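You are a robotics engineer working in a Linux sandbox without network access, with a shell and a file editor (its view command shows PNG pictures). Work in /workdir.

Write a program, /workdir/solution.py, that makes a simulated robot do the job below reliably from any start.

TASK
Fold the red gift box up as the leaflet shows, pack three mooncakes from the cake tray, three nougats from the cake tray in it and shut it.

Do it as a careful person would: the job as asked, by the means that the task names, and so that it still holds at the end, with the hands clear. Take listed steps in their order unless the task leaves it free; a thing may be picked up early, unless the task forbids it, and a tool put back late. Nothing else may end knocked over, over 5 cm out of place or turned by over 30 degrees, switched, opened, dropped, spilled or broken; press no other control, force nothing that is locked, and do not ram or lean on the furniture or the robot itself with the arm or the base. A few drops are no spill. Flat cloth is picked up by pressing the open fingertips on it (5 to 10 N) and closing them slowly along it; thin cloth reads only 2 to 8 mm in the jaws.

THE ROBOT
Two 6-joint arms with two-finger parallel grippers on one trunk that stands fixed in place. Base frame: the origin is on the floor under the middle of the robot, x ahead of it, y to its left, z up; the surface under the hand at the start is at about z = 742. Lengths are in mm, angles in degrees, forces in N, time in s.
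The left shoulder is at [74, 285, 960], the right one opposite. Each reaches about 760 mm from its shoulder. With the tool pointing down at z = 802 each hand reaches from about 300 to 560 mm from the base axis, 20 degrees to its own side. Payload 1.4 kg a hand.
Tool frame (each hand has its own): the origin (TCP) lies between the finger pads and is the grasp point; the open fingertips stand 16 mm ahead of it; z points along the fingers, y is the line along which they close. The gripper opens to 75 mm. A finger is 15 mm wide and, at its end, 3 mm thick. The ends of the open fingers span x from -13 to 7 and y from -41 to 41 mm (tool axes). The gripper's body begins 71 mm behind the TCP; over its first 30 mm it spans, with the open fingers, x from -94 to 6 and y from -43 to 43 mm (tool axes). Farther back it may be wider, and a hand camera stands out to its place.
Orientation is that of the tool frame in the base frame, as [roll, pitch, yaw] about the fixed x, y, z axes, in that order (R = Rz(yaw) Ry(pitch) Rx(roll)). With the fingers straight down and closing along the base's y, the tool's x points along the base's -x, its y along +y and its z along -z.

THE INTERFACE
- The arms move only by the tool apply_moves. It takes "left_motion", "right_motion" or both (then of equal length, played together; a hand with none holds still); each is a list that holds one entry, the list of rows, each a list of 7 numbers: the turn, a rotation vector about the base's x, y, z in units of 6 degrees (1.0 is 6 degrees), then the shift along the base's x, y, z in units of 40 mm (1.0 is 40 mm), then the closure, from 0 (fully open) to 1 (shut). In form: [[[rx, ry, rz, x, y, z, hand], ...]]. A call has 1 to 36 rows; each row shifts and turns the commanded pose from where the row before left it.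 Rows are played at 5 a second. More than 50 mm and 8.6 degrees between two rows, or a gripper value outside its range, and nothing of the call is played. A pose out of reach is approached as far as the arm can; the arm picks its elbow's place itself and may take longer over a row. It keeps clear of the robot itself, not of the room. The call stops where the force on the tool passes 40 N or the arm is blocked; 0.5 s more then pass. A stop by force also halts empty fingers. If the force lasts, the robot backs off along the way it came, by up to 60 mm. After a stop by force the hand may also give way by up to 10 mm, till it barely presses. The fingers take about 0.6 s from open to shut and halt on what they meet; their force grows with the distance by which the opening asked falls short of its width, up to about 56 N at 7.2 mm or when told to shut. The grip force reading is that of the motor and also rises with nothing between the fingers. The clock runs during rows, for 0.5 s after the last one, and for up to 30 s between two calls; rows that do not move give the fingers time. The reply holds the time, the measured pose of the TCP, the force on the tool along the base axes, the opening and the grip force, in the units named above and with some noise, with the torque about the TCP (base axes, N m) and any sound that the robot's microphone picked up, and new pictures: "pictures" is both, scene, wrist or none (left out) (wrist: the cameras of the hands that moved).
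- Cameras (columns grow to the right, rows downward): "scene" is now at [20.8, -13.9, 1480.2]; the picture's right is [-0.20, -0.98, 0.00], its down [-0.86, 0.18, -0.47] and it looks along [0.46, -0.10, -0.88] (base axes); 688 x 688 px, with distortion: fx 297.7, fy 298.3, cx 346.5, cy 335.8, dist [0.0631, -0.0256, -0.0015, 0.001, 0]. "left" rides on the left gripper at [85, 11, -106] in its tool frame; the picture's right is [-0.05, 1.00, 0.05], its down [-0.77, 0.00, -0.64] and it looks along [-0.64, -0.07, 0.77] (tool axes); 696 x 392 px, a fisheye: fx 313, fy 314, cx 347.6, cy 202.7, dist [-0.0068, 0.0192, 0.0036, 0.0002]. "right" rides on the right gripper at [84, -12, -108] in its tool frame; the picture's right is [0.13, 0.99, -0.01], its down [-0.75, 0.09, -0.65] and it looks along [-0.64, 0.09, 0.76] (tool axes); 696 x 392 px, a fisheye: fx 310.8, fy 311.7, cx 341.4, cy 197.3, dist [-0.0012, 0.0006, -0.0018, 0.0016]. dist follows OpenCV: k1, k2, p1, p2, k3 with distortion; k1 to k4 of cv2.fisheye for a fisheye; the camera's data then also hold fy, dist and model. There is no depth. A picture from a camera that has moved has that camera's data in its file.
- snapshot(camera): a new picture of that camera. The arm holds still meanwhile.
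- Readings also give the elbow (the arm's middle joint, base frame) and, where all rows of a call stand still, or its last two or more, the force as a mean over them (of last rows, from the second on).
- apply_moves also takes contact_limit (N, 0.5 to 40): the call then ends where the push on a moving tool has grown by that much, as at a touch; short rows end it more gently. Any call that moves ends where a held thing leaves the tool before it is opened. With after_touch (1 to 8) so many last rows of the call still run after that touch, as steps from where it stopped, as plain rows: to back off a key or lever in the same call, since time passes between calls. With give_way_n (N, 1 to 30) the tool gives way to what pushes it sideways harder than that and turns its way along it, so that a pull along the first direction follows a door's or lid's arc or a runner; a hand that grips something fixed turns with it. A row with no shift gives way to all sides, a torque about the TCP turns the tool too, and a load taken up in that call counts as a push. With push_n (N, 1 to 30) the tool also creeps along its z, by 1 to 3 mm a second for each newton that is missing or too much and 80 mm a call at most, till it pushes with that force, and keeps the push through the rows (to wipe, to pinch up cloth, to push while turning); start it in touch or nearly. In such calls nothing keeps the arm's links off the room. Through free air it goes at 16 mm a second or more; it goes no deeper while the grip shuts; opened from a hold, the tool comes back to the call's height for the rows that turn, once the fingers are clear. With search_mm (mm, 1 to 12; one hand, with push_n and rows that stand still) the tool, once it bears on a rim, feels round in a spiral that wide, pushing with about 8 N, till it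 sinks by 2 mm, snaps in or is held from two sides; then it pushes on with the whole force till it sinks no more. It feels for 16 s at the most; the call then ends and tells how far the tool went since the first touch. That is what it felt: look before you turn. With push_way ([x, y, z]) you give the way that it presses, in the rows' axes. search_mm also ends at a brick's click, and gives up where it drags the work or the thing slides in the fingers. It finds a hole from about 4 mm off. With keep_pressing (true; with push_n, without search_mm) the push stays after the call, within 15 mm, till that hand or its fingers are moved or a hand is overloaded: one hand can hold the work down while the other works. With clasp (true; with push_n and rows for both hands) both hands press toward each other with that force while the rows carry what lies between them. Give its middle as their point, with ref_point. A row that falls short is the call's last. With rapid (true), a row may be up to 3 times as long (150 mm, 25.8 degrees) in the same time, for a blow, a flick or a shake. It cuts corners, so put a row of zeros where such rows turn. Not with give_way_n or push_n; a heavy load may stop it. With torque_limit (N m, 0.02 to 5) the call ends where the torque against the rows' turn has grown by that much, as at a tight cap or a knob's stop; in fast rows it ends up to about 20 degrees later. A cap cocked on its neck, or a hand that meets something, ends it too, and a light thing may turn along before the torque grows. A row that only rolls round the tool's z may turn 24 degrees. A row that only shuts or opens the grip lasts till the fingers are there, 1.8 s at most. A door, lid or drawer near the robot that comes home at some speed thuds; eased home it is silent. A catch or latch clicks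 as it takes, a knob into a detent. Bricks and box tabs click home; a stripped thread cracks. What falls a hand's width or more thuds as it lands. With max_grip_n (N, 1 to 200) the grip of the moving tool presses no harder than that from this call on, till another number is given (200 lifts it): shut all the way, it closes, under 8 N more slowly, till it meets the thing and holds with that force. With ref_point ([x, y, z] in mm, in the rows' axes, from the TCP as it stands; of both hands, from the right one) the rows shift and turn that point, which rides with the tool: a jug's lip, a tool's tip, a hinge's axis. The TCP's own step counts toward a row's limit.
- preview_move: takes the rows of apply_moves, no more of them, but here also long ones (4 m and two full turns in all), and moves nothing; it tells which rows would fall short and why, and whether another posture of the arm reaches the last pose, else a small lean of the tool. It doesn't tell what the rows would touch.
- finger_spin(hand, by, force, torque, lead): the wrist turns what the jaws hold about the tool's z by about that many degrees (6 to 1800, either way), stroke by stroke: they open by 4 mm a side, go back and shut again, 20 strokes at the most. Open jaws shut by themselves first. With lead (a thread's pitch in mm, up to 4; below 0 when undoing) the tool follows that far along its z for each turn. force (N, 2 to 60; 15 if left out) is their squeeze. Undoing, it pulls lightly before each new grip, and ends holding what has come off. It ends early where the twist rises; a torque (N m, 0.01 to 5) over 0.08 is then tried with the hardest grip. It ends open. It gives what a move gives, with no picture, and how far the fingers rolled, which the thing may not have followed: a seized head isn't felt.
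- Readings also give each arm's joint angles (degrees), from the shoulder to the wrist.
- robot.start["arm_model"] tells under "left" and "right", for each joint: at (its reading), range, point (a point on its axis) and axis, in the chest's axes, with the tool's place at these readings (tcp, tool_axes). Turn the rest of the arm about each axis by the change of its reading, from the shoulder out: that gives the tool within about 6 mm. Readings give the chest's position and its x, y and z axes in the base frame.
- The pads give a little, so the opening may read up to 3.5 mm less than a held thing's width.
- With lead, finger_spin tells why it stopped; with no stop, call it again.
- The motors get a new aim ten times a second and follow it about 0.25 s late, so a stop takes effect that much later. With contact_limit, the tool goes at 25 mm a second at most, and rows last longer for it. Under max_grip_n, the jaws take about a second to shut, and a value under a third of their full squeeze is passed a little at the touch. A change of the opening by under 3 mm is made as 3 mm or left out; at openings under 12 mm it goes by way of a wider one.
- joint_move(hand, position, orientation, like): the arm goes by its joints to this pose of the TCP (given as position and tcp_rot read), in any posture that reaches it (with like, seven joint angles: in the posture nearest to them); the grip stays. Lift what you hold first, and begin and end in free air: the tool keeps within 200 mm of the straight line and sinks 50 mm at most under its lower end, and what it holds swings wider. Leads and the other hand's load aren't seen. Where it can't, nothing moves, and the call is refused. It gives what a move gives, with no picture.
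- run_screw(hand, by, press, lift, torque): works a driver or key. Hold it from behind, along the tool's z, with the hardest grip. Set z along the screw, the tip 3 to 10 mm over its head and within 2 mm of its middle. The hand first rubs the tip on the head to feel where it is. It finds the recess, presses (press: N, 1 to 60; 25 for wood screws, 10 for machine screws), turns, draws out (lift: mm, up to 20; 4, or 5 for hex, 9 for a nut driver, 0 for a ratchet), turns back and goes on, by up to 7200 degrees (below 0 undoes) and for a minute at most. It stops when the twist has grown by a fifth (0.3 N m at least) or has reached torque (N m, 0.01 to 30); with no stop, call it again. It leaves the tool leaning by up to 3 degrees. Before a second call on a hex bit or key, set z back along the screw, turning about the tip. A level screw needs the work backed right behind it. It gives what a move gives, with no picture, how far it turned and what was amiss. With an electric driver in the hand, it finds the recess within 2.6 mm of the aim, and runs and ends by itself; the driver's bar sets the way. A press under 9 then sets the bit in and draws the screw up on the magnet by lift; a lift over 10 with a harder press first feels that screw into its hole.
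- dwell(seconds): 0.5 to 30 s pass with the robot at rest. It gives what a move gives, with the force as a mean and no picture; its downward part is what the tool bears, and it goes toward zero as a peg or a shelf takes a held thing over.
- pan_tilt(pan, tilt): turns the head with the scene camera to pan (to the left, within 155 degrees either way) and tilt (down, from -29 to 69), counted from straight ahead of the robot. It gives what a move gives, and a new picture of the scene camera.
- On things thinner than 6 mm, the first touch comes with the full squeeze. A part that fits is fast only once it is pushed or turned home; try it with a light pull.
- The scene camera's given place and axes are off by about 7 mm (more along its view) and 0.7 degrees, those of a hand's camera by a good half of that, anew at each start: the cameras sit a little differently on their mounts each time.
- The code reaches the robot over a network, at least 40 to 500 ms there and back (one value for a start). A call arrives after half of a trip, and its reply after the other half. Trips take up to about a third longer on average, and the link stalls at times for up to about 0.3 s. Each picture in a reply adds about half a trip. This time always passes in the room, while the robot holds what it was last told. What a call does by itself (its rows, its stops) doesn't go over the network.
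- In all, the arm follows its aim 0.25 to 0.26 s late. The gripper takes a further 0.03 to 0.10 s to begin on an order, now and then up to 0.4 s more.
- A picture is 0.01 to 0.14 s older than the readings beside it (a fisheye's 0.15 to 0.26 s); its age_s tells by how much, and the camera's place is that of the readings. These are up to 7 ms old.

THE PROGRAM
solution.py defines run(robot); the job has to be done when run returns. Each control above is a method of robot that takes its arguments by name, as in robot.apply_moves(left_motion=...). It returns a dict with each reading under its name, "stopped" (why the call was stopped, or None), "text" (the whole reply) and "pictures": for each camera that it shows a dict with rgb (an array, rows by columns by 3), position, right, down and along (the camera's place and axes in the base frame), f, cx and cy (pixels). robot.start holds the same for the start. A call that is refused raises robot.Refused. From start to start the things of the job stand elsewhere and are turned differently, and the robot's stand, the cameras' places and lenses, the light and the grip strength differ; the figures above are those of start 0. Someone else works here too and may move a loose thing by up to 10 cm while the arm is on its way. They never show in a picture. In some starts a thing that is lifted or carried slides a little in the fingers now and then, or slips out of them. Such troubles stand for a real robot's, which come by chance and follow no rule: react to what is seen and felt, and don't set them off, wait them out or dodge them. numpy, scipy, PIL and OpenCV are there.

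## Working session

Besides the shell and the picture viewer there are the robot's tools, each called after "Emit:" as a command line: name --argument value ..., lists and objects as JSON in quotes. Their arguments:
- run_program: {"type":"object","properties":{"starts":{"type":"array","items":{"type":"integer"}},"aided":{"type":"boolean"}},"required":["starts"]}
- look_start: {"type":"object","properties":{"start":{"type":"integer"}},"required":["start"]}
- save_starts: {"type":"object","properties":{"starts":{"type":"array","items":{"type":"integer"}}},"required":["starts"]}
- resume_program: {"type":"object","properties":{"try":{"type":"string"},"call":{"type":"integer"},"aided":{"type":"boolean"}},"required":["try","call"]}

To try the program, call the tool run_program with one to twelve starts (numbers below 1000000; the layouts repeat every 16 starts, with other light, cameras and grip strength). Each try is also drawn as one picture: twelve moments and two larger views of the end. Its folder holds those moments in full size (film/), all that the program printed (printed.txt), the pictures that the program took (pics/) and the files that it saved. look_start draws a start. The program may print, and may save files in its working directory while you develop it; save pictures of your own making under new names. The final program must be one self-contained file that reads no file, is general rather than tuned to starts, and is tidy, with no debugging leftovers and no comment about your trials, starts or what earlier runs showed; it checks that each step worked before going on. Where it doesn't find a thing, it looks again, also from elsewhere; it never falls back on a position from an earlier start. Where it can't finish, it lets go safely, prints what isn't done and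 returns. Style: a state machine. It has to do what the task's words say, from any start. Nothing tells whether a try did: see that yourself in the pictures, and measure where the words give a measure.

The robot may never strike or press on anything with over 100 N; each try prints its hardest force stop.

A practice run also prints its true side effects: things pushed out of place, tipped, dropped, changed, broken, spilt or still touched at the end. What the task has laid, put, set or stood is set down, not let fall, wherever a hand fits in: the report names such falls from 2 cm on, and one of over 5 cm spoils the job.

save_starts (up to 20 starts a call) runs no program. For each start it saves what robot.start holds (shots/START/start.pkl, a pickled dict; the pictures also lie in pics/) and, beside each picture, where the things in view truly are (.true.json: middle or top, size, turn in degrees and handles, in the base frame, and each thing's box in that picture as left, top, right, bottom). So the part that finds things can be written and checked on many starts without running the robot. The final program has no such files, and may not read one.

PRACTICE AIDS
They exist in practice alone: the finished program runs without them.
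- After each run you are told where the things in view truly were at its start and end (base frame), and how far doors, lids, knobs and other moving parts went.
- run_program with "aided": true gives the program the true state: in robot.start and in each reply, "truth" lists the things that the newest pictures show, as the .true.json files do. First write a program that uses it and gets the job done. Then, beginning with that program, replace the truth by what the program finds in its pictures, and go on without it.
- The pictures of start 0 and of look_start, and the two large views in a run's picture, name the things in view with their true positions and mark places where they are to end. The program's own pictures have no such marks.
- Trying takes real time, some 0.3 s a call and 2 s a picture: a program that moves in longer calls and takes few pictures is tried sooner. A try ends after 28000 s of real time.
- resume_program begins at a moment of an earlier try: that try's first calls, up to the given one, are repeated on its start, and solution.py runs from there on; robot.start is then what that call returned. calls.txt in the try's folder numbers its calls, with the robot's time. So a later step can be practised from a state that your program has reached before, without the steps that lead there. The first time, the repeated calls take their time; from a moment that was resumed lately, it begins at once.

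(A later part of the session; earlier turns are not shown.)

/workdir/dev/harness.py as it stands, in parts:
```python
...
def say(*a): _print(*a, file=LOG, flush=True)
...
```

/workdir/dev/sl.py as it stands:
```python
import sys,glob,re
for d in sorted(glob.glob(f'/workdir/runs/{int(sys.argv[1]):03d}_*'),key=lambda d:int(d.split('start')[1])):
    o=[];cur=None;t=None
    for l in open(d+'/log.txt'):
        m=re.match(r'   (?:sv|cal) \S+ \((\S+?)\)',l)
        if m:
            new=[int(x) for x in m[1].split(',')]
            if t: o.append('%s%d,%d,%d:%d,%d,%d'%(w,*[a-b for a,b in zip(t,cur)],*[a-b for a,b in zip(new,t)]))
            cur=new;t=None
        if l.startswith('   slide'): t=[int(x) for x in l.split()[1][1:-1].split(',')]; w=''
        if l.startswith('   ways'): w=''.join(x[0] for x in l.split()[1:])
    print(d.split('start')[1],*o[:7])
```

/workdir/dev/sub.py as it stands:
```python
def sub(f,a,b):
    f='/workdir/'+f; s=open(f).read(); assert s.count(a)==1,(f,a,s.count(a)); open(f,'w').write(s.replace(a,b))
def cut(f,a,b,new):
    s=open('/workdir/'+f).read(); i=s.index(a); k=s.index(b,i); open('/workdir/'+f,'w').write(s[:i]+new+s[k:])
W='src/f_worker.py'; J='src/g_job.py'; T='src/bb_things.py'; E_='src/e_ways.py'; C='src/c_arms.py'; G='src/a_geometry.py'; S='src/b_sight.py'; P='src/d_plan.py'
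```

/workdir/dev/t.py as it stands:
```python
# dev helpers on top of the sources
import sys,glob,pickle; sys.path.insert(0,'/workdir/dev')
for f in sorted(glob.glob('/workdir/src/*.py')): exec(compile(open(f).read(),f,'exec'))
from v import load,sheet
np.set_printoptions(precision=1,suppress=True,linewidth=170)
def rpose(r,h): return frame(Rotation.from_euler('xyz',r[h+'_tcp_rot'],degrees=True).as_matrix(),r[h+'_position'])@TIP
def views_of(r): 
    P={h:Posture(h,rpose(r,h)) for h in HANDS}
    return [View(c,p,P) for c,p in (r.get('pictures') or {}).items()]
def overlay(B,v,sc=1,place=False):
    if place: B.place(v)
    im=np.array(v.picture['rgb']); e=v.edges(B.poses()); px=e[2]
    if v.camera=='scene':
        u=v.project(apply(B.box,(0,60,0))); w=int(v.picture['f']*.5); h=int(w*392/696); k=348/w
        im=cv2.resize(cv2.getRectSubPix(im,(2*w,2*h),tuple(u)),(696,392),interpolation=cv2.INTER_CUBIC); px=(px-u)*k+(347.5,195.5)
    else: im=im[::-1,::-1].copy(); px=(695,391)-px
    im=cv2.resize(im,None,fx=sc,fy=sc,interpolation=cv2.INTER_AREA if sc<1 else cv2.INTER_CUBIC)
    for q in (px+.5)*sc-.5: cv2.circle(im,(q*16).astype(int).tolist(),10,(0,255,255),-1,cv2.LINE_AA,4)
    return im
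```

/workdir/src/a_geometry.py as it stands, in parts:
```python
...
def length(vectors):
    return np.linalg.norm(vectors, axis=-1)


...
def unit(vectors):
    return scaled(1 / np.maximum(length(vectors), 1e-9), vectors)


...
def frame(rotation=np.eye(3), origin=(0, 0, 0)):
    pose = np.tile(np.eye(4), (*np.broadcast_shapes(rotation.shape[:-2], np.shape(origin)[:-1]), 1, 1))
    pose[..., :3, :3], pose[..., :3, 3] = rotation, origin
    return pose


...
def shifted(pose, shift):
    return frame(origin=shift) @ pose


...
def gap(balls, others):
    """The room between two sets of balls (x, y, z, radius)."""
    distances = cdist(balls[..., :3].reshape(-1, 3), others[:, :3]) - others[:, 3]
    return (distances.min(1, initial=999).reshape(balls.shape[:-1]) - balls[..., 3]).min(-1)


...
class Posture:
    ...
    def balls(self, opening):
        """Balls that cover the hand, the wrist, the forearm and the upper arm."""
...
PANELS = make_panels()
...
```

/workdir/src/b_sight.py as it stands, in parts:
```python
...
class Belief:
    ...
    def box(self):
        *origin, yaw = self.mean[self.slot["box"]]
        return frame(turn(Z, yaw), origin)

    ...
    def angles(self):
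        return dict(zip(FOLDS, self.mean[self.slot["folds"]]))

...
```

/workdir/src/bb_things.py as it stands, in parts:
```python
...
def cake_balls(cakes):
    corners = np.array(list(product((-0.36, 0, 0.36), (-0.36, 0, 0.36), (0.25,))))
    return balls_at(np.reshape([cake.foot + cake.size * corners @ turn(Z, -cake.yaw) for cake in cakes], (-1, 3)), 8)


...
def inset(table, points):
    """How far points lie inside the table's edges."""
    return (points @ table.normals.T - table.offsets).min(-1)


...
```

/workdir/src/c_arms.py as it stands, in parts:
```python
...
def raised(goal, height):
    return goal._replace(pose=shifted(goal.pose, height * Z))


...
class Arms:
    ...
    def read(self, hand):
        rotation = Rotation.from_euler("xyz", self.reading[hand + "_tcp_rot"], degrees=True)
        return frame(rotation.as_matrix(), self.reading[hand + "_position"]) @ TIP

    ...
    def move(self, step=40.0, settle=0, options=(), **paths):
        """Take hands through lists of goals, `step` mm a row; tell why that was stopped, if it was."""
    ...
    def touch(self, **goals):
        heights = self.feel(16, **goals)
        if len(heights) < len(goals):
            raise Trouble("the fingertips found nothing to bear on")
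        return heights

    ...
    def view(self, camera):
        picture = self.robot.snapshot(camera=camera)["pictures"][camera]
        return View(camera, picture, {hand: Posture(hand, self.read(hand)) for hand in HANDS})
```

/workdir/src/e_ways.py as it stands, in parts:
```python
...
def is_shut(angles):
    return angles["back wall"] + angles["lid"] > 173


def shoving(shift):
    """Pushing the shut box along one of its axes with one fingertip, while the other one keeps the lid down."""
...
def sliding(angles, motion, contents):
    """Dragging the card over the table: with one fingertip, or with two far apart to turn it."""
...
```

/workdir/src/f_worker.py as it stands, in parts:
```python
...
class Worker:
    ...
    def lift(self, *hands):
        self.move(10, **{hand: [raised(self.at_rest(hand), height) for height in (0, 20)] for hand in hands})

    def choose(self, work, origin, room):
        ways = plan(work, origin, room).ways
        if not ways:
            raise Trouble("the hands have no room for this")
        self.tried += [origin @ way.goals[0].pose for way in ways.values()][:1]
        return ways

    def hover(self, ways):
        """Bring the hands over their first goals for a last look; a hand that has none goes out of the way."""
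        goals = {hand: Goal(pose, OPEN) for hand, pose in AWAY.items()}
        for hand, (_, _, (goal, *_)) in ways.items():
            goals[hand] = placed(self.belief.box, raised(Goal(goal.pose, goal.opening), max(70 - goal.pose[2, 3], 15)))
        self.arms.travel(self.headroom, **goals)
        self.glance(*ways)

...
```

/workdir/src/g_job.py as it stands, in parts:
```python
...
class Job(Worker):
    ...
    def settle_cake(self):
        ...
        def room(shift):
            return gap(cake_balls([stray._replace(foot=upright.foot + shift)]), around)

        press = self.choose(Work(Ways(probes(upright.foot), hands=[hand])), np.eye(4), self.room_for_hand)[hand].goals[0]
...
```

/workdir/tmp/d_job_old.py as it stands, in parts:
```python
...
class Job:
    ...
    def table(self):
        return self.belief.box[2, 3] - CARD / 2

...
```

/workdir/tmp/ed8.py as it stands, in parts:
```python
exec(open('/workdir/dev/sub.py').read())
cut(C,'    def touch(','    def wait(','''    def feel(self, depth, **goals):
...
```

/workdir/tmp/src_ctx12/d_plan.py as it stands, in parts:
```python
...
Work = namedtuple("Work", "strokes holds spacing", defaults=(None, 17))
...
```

```bash
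cd /workdir; cat > tmp/ed.py <<'EOF'
exec(open('dev/sub.py').read())
sub(J,'''            return gap(cake_balls([stray._replace(foot=upright.foot + shift)]), around)
''','''            balls = cake_balls([stray._replace(foot=upright.foot + shift)])
            inward = length(upright.foot - self.supply) - length(upright.foot + shift - self.supply)
            return min(gap(balls, around), inset(self.table, balls[:, :3]).min(), 20) + 0.12 * inward
''')
EOF
python tmp/ed.py; python dev/sl.py 97 | cut -c1-150; grep -n -B1 -A42 'def shoving' src/e_ways.py
```

```text
32 l-5,-83,0:-16,7,-1 l-67,-98,0:-4,-6,-4 lr64,36,31:-4,-3,-5
33 l-7,-231,0:95,49,16 l-120,2,0:0,0,0 l66,-26,0:3,-2,0 r-64,-31,0:3,-2,2 lr-44,3,-41:5,-2,6 l74,-62,0:14,-6,3 l-105,75,0:-5,-2,-1
36 l-5,-284,0:5,0,3 l-50,-6,0:7,-2,2 lr-63,37,-33:9,-3,4 l4,-88,0:3,-6,2 r17,6,0:-3,-2,0 l-23,94,0:1,5,-2
37 l48,-225,0:42,-13,4 l-139,91,0:25,-10,3 l-6,-80,0:5,6,1 lr-8,-2,-42:9,19,24 l-49,-49,0:2,-3,-1 l117,-59,0:-4,-6,-2 lr-98,-24,-21:14,-11,4
40 l86,-295,0:-22,22,-7 lr42,-22,17:-19,3,-7 l19,-3,0:-3,0,0 l-58,-2,0:13,-1,1 l48,0,0:2,1,-1 l-83,-31,0:16,-2,1 lr25,-93,-10:4,-5,2
41 l-47,-304,0:123,33,23 l-62,-2,0:12,-1,2 l-55,-4,0:9,0,1 lr-46,-29,-30:14,1,5 l5,-65,0:1,0,1 lr-2,97,-21:-1,-3,2
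42 l-25,-229,0:8,11,0 l-73,82,0:18,-9,3 l62,-82,0:-9,12,-3 lr43,-105,22:-12,20,-8 lr-51,101,-21:-3,-3,1
43 l46,-301,0:-6,7,-8 l-101,85,0:-1,7,2 l81,-97,0:-10,4,-6 l-49,-4,0:5,-2,0 lr88,-87,16:-8,3,-3 l1,-6,0:0,6,0 l-86,59,0:14,-6,3
44 l-136,-182,0:5,5,-1 lr116,-6,50:-41,-20,-16 l16,-104,0:6,-6,3 lr-31,95,-21:-2,-4,2
45 l46,-83,0:-39,7,-2 l39,143,0:1,-17,3 l-39,-15,0:3,-1,2 l61,-119,0:-12,7,-6 l-31,-139,0:-1,-5,-1 lr59,68,25:-6,-8,-5 lr-15,69,-11:5,-11,2
46 rl29,-120,-15:1,14,3 l-119,-95,0:14,4,-1 r86,-4,0:-5,2,2 r-35,87,0:4,1,1 l72,-4,0:1,-1,-2 rl-57,-91,-325:9,13,-7
47 l-65,-24,0:-1,-3,-1 l-22,68,0:4,-8,1 l-32,-118,0:1,-3,2 lr100,-27,62:-20,-2,-8 lr-65,30,-25:9,-1,5
42-
43:def shoving(shift):
44-    """Pushing the shut box along one of its axes with one fingertip, while the other one keeps the lid down."""
45-    ahead, ways = unit(shift), []
46-    for (lean, opening), yaw, pitch in product(((26, 60), (40, 46)), (90, -90), (-20, 0, 20)):
47-        tilt = turn(np.cross(ahead, Z), lean)
48-        span = opening * tilt @ ahead
49-        start = frame(tilt @ attitude(bearing(ahead) + yaw, pitch), span / 2 - (abs(ahead) @ (96, 81, 0)) * ahead + (53 - span[2]) * Z)
50-        goals = [Goal(shifted(start, step), opening, -5 * Z) for step in (-20 * ahead, 0 * shift, shift / 2, shift)]
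51-        ways.append(Way(0.2 * lean + 0.3 * abs(pitch), (lean, yaw, pitch), goals))
52-    return Work(Ways(ways))
53-
54-
55-def sliding(angles, motion, contents):
56-    """Dragging the card over the table: with one fingertip, or with two far apart to turn it."""
57-    if is_shut(angles):
58-        return shoving(motion[:3, 3])
59-    drags = partial(presses, obstacles=np.r_[standing(angles), contents], load=DRAG,
60-                    motions=blend(np.eye(4), motion, SLIP * np.array([0, 0, 0.33, 0.67, 1])))
61-    if abs(bearing(motion[:, 0])) < 1:
62-        return Work(drags([(0, 66)] if angles["back wall"] > 10 else [(0, 66), (0, 105)]))
63-    return Work(drags(list(product((-60, 0, 60), (190, 250)))), drags(list(product((-50, 0, 50), (-55, 0)))))
64-
65-
66-def on_panel(crease, hook, angle, overlap=0.0, effort=1.0):
67-    """The goal of open fingers whose outer pad raises a panel by its cut edge, and then pushes it over."""
68-    lean = np.interp(angle, (40, 70, 90, 135), (hook.lean, 0, 0, 18))
69-    opening = np.interp(angle, (45, 100), (hook.opening, 25))
70-    edge = crease.edge(angle) + hook.along * crease.axis - CARD / 2 * crease.onward(angle)
71-    point = edge - overlap * crease.radial(max(angle, 90 - lean)) + opening / 2 * crease.onward(90 - lean)
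72-    force = crease.push(angle, crease.depth - 8) - np.interp(angle, (15, 35, 65), (6, 4, 0)) * crease.radial(angle)
73-    rotation = turn(crease.axis, -lean) @ attitude(bearing(crease.axis * hook.side), hook.pitch)
74-    return Goal(frame(rotation, point), opening, effort * force)
75-
76-
77-def prising(crease, hook, angle, effort=1.0):
78-    """The goal of a pad that presses on a cut edge hard enough to lift it by friction."""
79-    thrust, down = effort * crease.thrust * np.interp(angle, (2, 12, 40, 62), (0.6, 1, 1, 0.6)), np.interp(angle, (0, 2), (4, 0))
80-    force = crease.push(angle, crease.depth) - thrust * crease.radial(angle) - down * Z
81-    return on_panel(crease, hook, angle)._replace(force=force)
82-
83-
84-def beside_panel(crease, hook, room=5.0, angle=0.0, overlap=0.0):
85-    goal = on_panel(crease, hook, angle, overlap, 0)
```

```bash
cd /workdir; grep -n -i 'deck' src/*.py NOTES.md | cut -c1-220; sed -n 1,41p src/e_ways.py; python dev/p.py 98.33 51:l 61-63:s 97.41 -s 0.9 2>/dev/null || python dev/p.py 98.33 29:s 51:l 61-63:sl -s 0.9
```

```text
src/a_geometry.py:120:DECK_FRONT, DECK_TOP = 150, 895
src/a_geometry.py:202:def deck_gap(balls):
src/a_geometry.py:203:    """The room between an arm and the deck on which the arms stand."""
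src/a_geometry.py:204:    beyond = np.maximum(balls[..., [0, 2]] - (DECK_FRONT, DECK_TOP), 0)
src/b_sight.py:49:            deck = [(x, y, DECK_TOP) for x in (0, DECK_FRONT + 25) for y in (-450, 0, 450)]
src/b_sight.py:50:            cv2.fillConvexPoly(hidden, cv2.convexHull(self.project(np.array(deck)).astype(np.int32)), 1)
src/bb_things.py:93:    """The right and the front edge of the table on which these points lie. An edge may hide behind the deck."""
src/c_arms.py:107:                pose = shifted(pose, X * max(26 - deck_gap(Posture(hand, pose).balls(OPEN)), 0))
src/d_plan.py:41:                 + shortage(np.minimum(deck_gap(balls) - 16, gap(balls[:, :, :20], near)).min(1), 2, 15))

# ---------------------------------------------------------------- what the hands do, in the box frame

HOLD, DRAG = 16, 12
SLIP = 1.15  # fingertips that drag the card go this much farther than it does
SET = 0.595  # the share of a bend that a crease keeps
FLOOR_SPOTS = list(product(range(-76, 77, 38), range(-62, 63, 31)))
LID_SPOTS = list(product(range(-76, 77, 38), range(152, 250, 24)))
LEANS = [(0, np.eye(3))] + [(lean, turn(heading(toward), lean)) for lean in (14, 26) for toward in range(0, 360, 45)]
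ROWS = {"mooncake": 38, "nougat": -27}
FRONT_ROOM, LID_ROOM = 225, 340  # what the work needs beside the robot's middle, at each end of the box
Hook = namedtuple("Hook", "along side pitch lean opening")

# Stages of rolling the front: the angles of the front wall and of the knee above it, the opening, the push inward and down.
ROLL = ((54, 32, 62), (72, 45, 62, 3, 1), (82, 56, 62, 3, 2), (90, 66, 62, 2.5, 3), (91, 80, 62, 1, 4), (90, 90, 62, 0, 5),
        (90, 104, 60, 0, 5), (90, 112, 56, 0, 5), (90, 120, 48, 0, 5), (90, 128, 40, 0, 5), (90, 136, 35, 0, 5),
        (90, 146, 30, 0, 4), (90, 158, 23, 0, 2), (90, 170, 16, 0, 1))
# Stages of shutting: the angles of the back wall and of the lid, and how far from its end the lid is pushed.
SWING = ((55, 8, 42), (72, 12, 42), (88, 14, 40), (90, 28, 36), (90, 42, 34), (90, 56, 33))
TUCK = ((90, 64, 32), (90, 70, 31), (90, 76, 30), (90, 81, 29))
SEAT = ((90, 86, 28), (90, 90, 27))
# The way (y, z, load) of the fingers that hold the front wall down and then guide the lid's flap in behind it.
GUIDE = ((-81, 55.5, 12), (-81, 60), (-70, 58), (-72, 49), (-78, 60), (-100, 100))


def presses(spots, obstacles, load=HOLD, motions=(np.eye(4),), cost=lambda spot: 0):
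    """The ways to press shut fingertips on one of these spots of the card, and to take it through motions."""
    stances = [(lean, frame(tilt @ attitude(yaw))) for lean, tilt in LEANS for yaw in range(0, 360, 45)]
    tracks = [(spot, motions @ frame(origin=(*spot, CARD / 2))) for spot in spots]
    return Ways((Way(0.3 * lean + cost(spot), spot, [Goal(pose, 0, -load * Z) for pose in track @ stance])
                 for spot, track in tracks for lean, stance in stances), obstacles)


def holds(spots, angles, *states, **costs):
    """The ways to hold the card down while its creases pass through these states."""
    return presses(spots, np.unique(np.concatenate([standing({**angles, **state}) for state in ({}, *states)]), axis=0), **costs)


def is_shut(angles):
    return angles["back wall"] + angles["lid"] > 173
```

View /workdir/tmp/a.png

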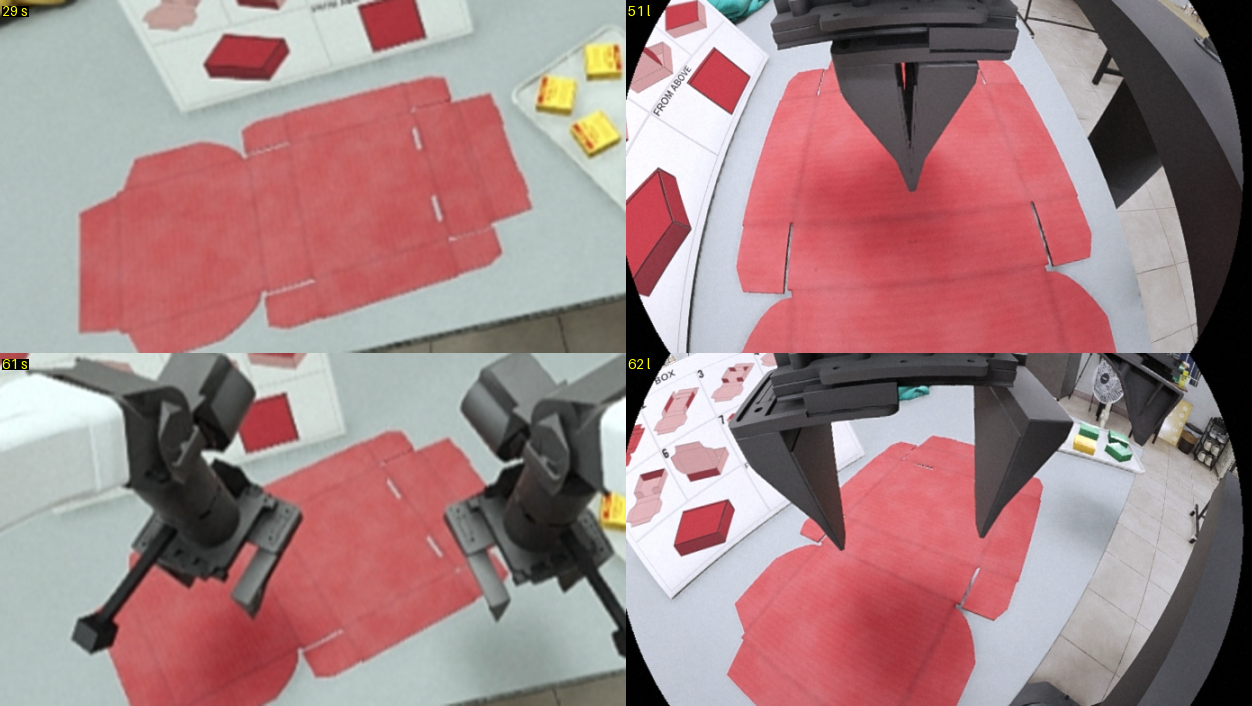

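```bash
cd /workdir; cat > dev/e6.py <<'EOF'
def main(j):
    j.state='raise sides'
    A=j.arms; B=j.belief
    target=frame(B.box[:3,:3],(400,40,B.box[2,3]))
    say('TABLE',j.table.normals.round(2).tolist(),j.table.offsets.round(0),'inset',inset(j.table,B.box[:3,3]))
    ways=j.choose(j.sliding(B.box,target),B.box,j.room); j.hover(ways)
    (h,way),=ways.items()
    j.move(20,**{h:[raised(way.goals[0],18)._replace(force=0*Z)]})
    ht=j.touch(**{h:way.goals[1]})[h]
    a,b=way.goals[1],way.goals[-1]; d=(b.pose-a.pose)[:3,3]; pull=3*unit(d)
    for s in np.linspace(0,1,15):
        j.move(12,**{h:[raised(a._replace(pose=shifted(a.pose,s*d),force=a.force+pull*(s>0)),ht)]})
    A.view(h); j.lift(h)
EOF
python dev/b.py e6 98.33 49; cat dev/b.py | head -30
```

```text
# b.py exp [run call] : sources + harness + experiment -> solution.py ;  b.py final : sources only
import sys,glob,base64,zlib
s=''.join(open(f).read() for f in sorted(glob.glob('/workdir/src/*.py')))
if sys.argv[1]!='final':
    st=''
    if len(sys.argv)>2:
        r,_,k=sys.argv[2].partition('.'); d=sorted(glob.glob(f'/workdir/runs/{int(r):03d}_'+('start'+k if k else '*')))[0]; st=base64.b64encode(zlib.compress(open(f'{d}/cp{sys.argv[3]}.pkl','rb').read())).decode()
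    s+=open('/workdir/dev/harness.py').read()+f'STATE={st!r}\n'+open(f'/workdir/dev/{sys.argv[1]}.py').read()
compile(s,'s','exec'); open('/workdir/solution.py','w').write(s)
```

Emit:
resume_program --try "098_start33" --call 49 --aided true

```text
start 33: the program ran to its end; ended at 133 s after 24 calls; force stops 0; side effects: gift tray was pushed out of place; the hand isn't clear of gift; picture: runs/099_start33/film.png
truly, at the start (base frame, mm): red gift box middle [413.0, 233.0, 745.0], turned 19.0 degrees; mooncake middle [613.0, -84.0, 757.0], turned -177.0 degrees; red gift box inside top [412.0, 234.0, 746.0], turned 19.0 degrees; mooncake middle [491.0, -69.0, 757.0], turned 30.0 degrees; mooncake middle [554.0, -17.0, 757.0], turned -10.0 degrees; nougat middle [530.0, -161.0, 757.0], turned -153.0 degrees; nougat middle [466.0, -217.0, 757.0], turned 30.0 degrees; nougat middle [429.0, -140.0, 757.0], turned -101.0 degrees; red gift box left side middle [291.0, 192.0, 745.0], turned to 0.0 degrees (shut 90.0, open 0.0); cake tray middle [517.0, -118.0, 749.0], turned -49.0 degrees; red gift box left front ear middle [328.0, 85.0, 745.0], turned to -0.0 degrees (shut 90.0, open 0.0); red gift box front wall middle [449.0, 125.0, 745.0], turned to -0.0 degrees (shut 90.0, open 0.0); red gift box wall top middle [459.0, 97.0, 745.0], turned to -0.0 degrees (shut 90.0, open 0.0); red gift box left back ear middle [256.0, 298.0, 745.0], turned to 0.0 degrees (shut 90.0, open 0.0); red gift box inner wall middle [468.0, 69.0, 745.0], turned to -0.0 degrees (shut 90.0, open 0.0); red gift box back wall middle [377.0, 340.0, 745.0], turned to -0.0 degrees (shut 90.0, open 0.0)
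truly, at the end (base frame, mm): red gift box middle [478.0, 85.0, 745.0], turned 29.0 degrees; mooncake middle [586.0, -346.0, 757.0], turned -179.0 degrees; red gift box inside top [477.0, 86.0, 746.0], turned 29.0 degrees; mooncake middle [465.0, -327.0, 757.0], turned 29.0 degrees; mooncake middle [529.0, -277.0, 757.0], turned -11.0 degrees; nougat middle [502.0, -420.0, 757.0], turned -154.0 degrees; nougat middle [436.0, -475.0, 757.0], turned 29.0 degrees; nougat middle [400.0, -398.0, 757.0], turned -103.0 degrees; red gift box left back ear middle [311.0, 120.0, 745.0], turned to 0.1 degrees (shut 90.0, open 0.0); red gift box back wall middle [422.0, 183.0, 745.0], turned to 0.0 degrees (shut 90.0, open 0.0); red gift box left side middle [366.0, 22.0, 745.0], turned to 0.0 degrees (shut 90.0, open 0.0); red gift box left lid wing middle [265.0, 223.0, 745.0], turned to 0.0 degrees (shut 90.0, open 0.0); red gift box lid middle [370.0, 278.0, 745.0], turned to -0.0 degrees (shut 90.0, open 0.0); red gift box left front ear middle [421.0, -76.0, 745.0], turned to -0.0 degrees (shut 90.0, open 0.0); red gift box right back ear middle [534.0, 245.0, 745.0], turned to 0.0 degrees (shut 90.0, open 0.0); red gift box front wall middle [533.0, -14.0, 745.0], turned to -0.0 degrees (shut 90.0, open 0.0)
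truly, parts that move: red gift box left side turns from 90 (shut) to 0 (open) degrees: 0 at the start, 0 to 0 on the way, 0 at the end; red gift box left front ear turns from 90 (shut) to 0 (open) degrees: -0 at the start, -0 to -0 on the way, -0 at the end; red gift box front wall turns from 90 (shut) to 0 (open) degrees: -0 at the start, -0 to -0 on the way, -0 at the end; red gift box wall top turns from 90 (shut) to 0 (open) degrees: -0 at the start, -0 to -0 on the way, -0 at the end; red gift box left back ear turns from 90 (shut) to 0 (open) degrees: 0 at the start, 0 to 0.1 on the way, 0.1 at the end; red gift box inner wall turns from 90 (shut) to 0 (open) degrees: -0 at the start, -0 to -0 on the way, -0 at the end; red gift box back wall turns from 90 (shut) to 0 (open) degrees: -0 at the start, -0 to -0 on the way, 0 at the end; red gift box lid flap turns from 90 (shut) to 0 (open) degrees: -0 at the start, -0 to -0 on the way, -0 at the end
```

```bash
cd /workdir; cat runs/099_start33/log.txt | cut -c1-120
```

```text
TABLE [[-0.24, 0.97, 0.0], [0.97, 0.24, 0.0]] [-637.  242.] inset 208.0
#50 l[0.9 104.8 69.6] F(-2 0 -0) w0 r[-541.5 -711.7 254.4] F(0 1 0) w75
   gl 0.95
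   ways l(0,105)0
#52 l[1.8 105.2 20.4] F(-1 -1 2) w0
#53 l[-0.3 104.1 5.1] F(1 -0 1) w0
#54 l[-0.7 103.4 2.2] F(-1 0 3) w0
#55 l[-0.6 103.1 0.8] F(-2 0 3) w0
#56 l[-0.4 103.4 0.3] F(-2 1 8) w0
#57 l[-1.0 103.6 -0.5] F(2 0 14) w0
#58 l[-6.5 91.5 -0.3] F(1 6 14) w0 rgb=(412,224,745,19,0)
#59 l[-10.6 79.3 -0.2] F(2 5 13) w0 rgb=(412,214,745,19,0)
#60 l[-21.4 65.9 -0.4] F(-3 5 14) w0 rgb=(413,202,745,19,0)
#61 l[-33.4 55.4 -0.2] F(-4 5 15) w0 rgb=(417,193,745,19,0)
#62 l[-41.4 42.5 -0.3] F(-4 5 14) w0 rgb=(421,181,745,20,0)
#63 l[-46.7 24.5 0.1] F(-3 4 13) w0 rgb=(429,166,745,21,0)
#64 l[-52.0 8.1 0.3] F(-4 5 11) w0 rgb=(435,152,745,22,0)
#65 l[-56.7 -1.5 0.2] F(-3 6 15) w0 rgb=(439,144,745,22,0)
#66 l[-64.0 -17.1 0.5] F(-4 6 14) w0 rgb=(446,131,745,23,0)
#67 l[-68.6 -30.4 0.5] F(-3 5 14) w0 rgb=(451,120,745,24,0)
#68 l[-77.1 -38.9 0.6] F(-6 7 15) w0 rgb=(455,115,745,24,0)
#69 l[-81.2 -52.9 0.6] F(-2 6 17) w0 rgb=(462,105,745,26,0)
#70 l[-88.2 -67.7 1.0] F(-5 6 15) w0 rgb=(469,95,745,27,0)
#71 l[-93.4 -83.9 1.1] F(-4 6 14) w0 rgb=(477,85,745,29,0)
#73 l[-92.7 -83.2 17.6] F(0 0 -1) w0 rgb=(478,85,745,29,0)
== end @73 t=133 cpu=1
```

```bash
cd /workdir; sed -n 215,290p src/a_geometry.py; cat src/d_plan.py
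```

```text
def make_panels():
    outlines = {
        "floor": (None, [(-101.5, -86.5), (101.5, -86.5), (101.5, 86.7), (-101.5, 86.7)]),
        "front wall": ("floor", [(-103, -86.5), (103, -86.5), (103, -139.6), (-103, -139.6)]),
        "wall top": ("front wall", [(-100, -139.6), (100, -139.6), (100, -146.4), (-100, -146.4)]),
        "inner wall": ("wall top", [(-99, -146.4), (99, -146.4), (96.5, -196), (-96.5, -196)]),
        "back wall": ("floor", [(-103, 86.7), (103, 86.7), (103, 140), (-103, 140)]),
        "lid": ("back wall", [(-97, 140), (97, 140), (97, 303), (-97, 303)]),
        "lid flap": ("lid", [(-90, 303), (90, 303), (80, 347), (-80, 347)]),
    }
    ear = np.array([(104, 83.3), (152.5, 83.3), (152.5, 122.5), (142.5, 142.5), (104, 142.5)])
    wall = np.array([(101.5, -84), (101.5, 84), (154.5, 84), (154.5, -84)])
    wing = np.array([(97, 295.5), (97, 146.5), (112, 155), (126, 171), (141, 196), (141, 279)])
    for side, sign in (("left", -1), ("right", 1)):
        outlines[side + " side"] = ("floor", wall * (sign, 1))
        outlines[side + " front ear"] = (side + " side", ear * (sign, -1))
        outlines[side + " back ear"] = (side + " side", ear * (sign, 1))
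        outlines[side + " lid wing"] = ("lid", wing * (sign, 1))
    panels = {}
    for name, (parent, outline) in outlines.items():
        corners = np.c_[outline, np.zeros(len(outline))]
        hinge = corners[:2].mean(0)
        normal = unit(np.cross(corners[1] - corners[0], Z))
        panels[name] = Panel(parent, corners, hinge, normal * np.sign(normal @ (corners[2] - hinge)))
    return panels


PANELS = make_panels()
FOLDS = list(PANELS)[1:]


def panel_poses(box, angles):
    """For each panel, the pose that takes the flat blank to where that panel is."""
    poses = {"floor": box}
    for name in FOLDS:
        parent, _, hinge, outward = PANELS[name]
        poses[name] = poses[parent] @ about(hinge, np.cross(outward, Z), angles[name])
    return poses


def carried_by(fold, name):
    return name is not None and (name == fold or carried_by(fold, PANELS[name].parent))


def borders(corners):
    """The start, the end and the outward normal of each border of a convex outline."""
    ends = np.roll(corners, -1, 0)
    normals = unit(np.cross(ends - corners, Z))
    return corners, ends, normals * np.sign(normals[0] @ (corners[0] - corners.mean(0)))


def make_marks():
    """Points along all borders: their panel, place and outward normal, and whether the card is cut there."""
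    marks = []
    for index, (name, panel) in enumerate(PANELS.items()):
        creases = [other.hinge for key, other in PANELS.items() if name in (key, other.parent)]
        for start, end, normal in zip(*borders(panel.corners)):
            cut = all(abs((hinge - start) @ normal) > 1 for hinge in creases)
            for share in np.linspace(0, 1, int(length(end - start) / 5) + 2)[1:-1]:
                marks.append((index, start + share * (end - start), normal, cut))
    return [np.array(column) for column in zip(*marks)]


MARK_PANEL, MARK_PLACE, MARK_NORMAL, MARK_CUT = make_marks()
BORDERS = [borders(panel.corners) for panel in PANELS.values()]
CARRIES = np.array([[carried_by(fold, name) for fold in FOLDS] for name in PANELS])


def make_patches():
    """For each panel, points all over it."""
    rims = [MARK_PLACE[MARK_PANEL == index] for index in range(len(PANELS))]
    return [np.concatenate([rim.mean(0) + share * (rim[::step] - rim.mean(0)) for share, step in ((1, 3), (0.65, 9), (0.3, 20))])
            for rim in rims]



# ---------------------------------------------------------------- choosing how to work

Way = namedtuple("Way", "cost choice goals")
Work = namedtuple("Work", "strokes holds spacing", defaults=(None, 17))
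Plan = namedtuple("Plan", "cost ways")
Room = namedtuple("Room", "table obstacles tried")


def shortage(room, least, ample):
    """The cost of having less than ample room."""
    return np.where(room < least, np.inf, np.maximum(ample - room, 0))


class Ways:
    """Ways for a hand to do something, each with equally many goals; at the first it keeps clear of obstacles."""

    def __init__(self, ways, obstacles=NOTHING, hands=tuple(HANDS)):
        self.ways, self.hands = list(ways), hands
        self.poses, self.openings, self.forces = (np.array([[goal[part] for goal in way.goals] for way in self.ways])
                                                  for part in range(3))
        room = gap(hand_balls(self.poses[:, 0], self.openings[:, 0]), obstacles)
        self.costs = [way.cost for way in self.ways] + shortage(room, 2, 15)

    def rate(self, hand, origin, room, bound):
        """The cost, the number and the swept balls of each way that costs an arm less than a bound, cheapest first."""
        numbers = np.flatnonzero(self.costs < bound)
        numbers = numbers[Posture(hand, origin @ self.poses[numbers]).margin.min(1) > 5]
        if not len(numbers):
            return []
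        posture, openings, forces = Posture(hand, origin @ self.poses[numbers]), self.openings[numbers], self.forces[numbers]
        led = Posture(hand, posture.led(forces @ origin[:3, :3].T))  # the robot also judges the pose that is asked of it
        balls = np.concatenate([posture.balls(openings), led.balls(openings)[:, :, 8:]], 2)
        near = room.obstacles[length(room.obstacles[:, :2] - balls[:, :, 0, :2].mean((0, 1))) < 330]
        inside = inset(room.table, balls[:, :, :2, :3]).min(2)
        footing = np.where((abs(inside + 35) < 15) & (openings > 0), 25, shortage(inside, 28, 45))  # not on the table's rim
        likeness = sum(np.exp(-np.linalg.norm((posture.pose[:, 0] - pose) * (2, 2, 2, 0.02), axis=(1, 2))) for pose in room.tried)
        costs = (self.costs[numbers] + 25 * likeness + 1.5 * shortage(np.minimum(posture.margin, led.margin).min(1), 5, 18)
                 + 0.02 * (length(forces) * shortage(posture.angles[..., 2], 0, 60)).max(1)  # a stretched arm misreads forces
                 + np.where(self.poses[numbers, :, 2, 3] < 6, footing, 0).max(1)
                 + shortage(np.minimum(deck_gap(balls) - 16, gap(balls[:, :, :20], near)).min(1), 2, 15))
        return [(costs[index], numbers[index], balls[index, :, 8:].reshape(-1, 4))
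                for index in np.argsort(costs) if costs[index] < bound]


def plan(work, origin, room, bound=999):
    """The cheapest stroke of one hand and, where the work needs it, the way for the other hand to hold against it."""
    best = Plan(bound, {})
    for hand in work.strokes.hands:
        strokes = work.strokes.rate(hand, origin, room, best.cost)[:20]
        if strokes and not work.holds:
            best = Plan(strokes[0][0], {hand: work.strokes.ways[strokes[0][1]]})
        holds = strokes and work.holds and work.holds.rate(other(hand), origin, room, best.cost - strokes[0][0])
        if not holds:
            continue
        costs, numbers, balls = map(np.array, zip(*holds))
        for cost, number, swept in strokes:
            push = work.strokes.ways[number].goals[1]
            swept = np.r_[swept, swept[:23] + (0, 0, 65, 0), swept[10:23] - (0, 0, 40, 0)]  # while one hand or both hover
            twist = abs(np.cross(push.pose[:3, 3] - work.holds.poses[numbers, 0, :3, 3], push.force)[:, 2])
            totals = cost + costs + 0.08 * shortage(-twist, -600, 0)
            rough = totals + shortage(gap(balls[:, 7:10], swept) - work.spacing, 0, 25)  # by the camera and the wrist alone
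            batch = np.argsort(rough)[:min((rough < best.cost).sum(), 80)]
            sums = totals[batch] + shortage(gap(balls[batch], swept) - work.spacing, 0, 25)
            if sums.min(initial=np.inf) < best.cost:
                hold = work.holds.ways[numbers[batch[sums.argmin()]]]
                best = Plan(sums.min(), {hand: work.strokes.ways[number], other(hand): hold})
    return best
```

```bash
cd /workdir; cat > tmp/ed.py <<'EOF'
exec(open('dev/sub.py').read())
sub(E_,'''    if is_shut(angles):
        return shoving(motion[:3, 3])
    drags''','''    def cost(spot):  # a fingertip that creeps into a crease runs along it
        ends = spot[1] + np.add.outer((0, 0.2 * motion[1, 3]), (-12, 12))
        return 0.3 * abs(motion[0, 3]) * any(ends.min() < PANELS[name].hinge[1] < ends.max() for name in ("back wall", "lid"))

    if is_shut(angles):
        return shoving(motion[:3, 3])
    drags''')
sub(E_,'''        return Work(drags([(0, 66)] if angles["back wall"] > 10 else [(0, 66), (0, 105)]))''',
'''        return Work(drags([(0, 66), (0, 40)] + [(0, 113)] * int(angles["back wall"] < 10), cost=cost))''')
EOF
python tmp/ed.py; python dev/b.py full && (python dev/fake.py 17 | tail -4 & python dev/fake.py 30 | tail -4; wait)
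```

```text
17 cpu 99 |fb|ft|ct|rs slide (360,30,19)|rs slide (420,0,19)|te|te|te|te|rf slide (380,-60,19)|rf slide (380,-60,-15)|cl slide (420,60,15)|cl|cl slide (400,30,-15)|rb|fc......|sl|cb|cb|rt|rt|cl END done|e
30 cpu 120 |fb|ft|ct|rs slide (420,120,165)|rs|te|te|te|te|rf|rf|cl slide (460,90,165)|cl|cl slide (400,30,-165) ARMS ['go', 'travel'] (5)|rb|fc......|sl|cb|rt|rt|cl END done|e
```

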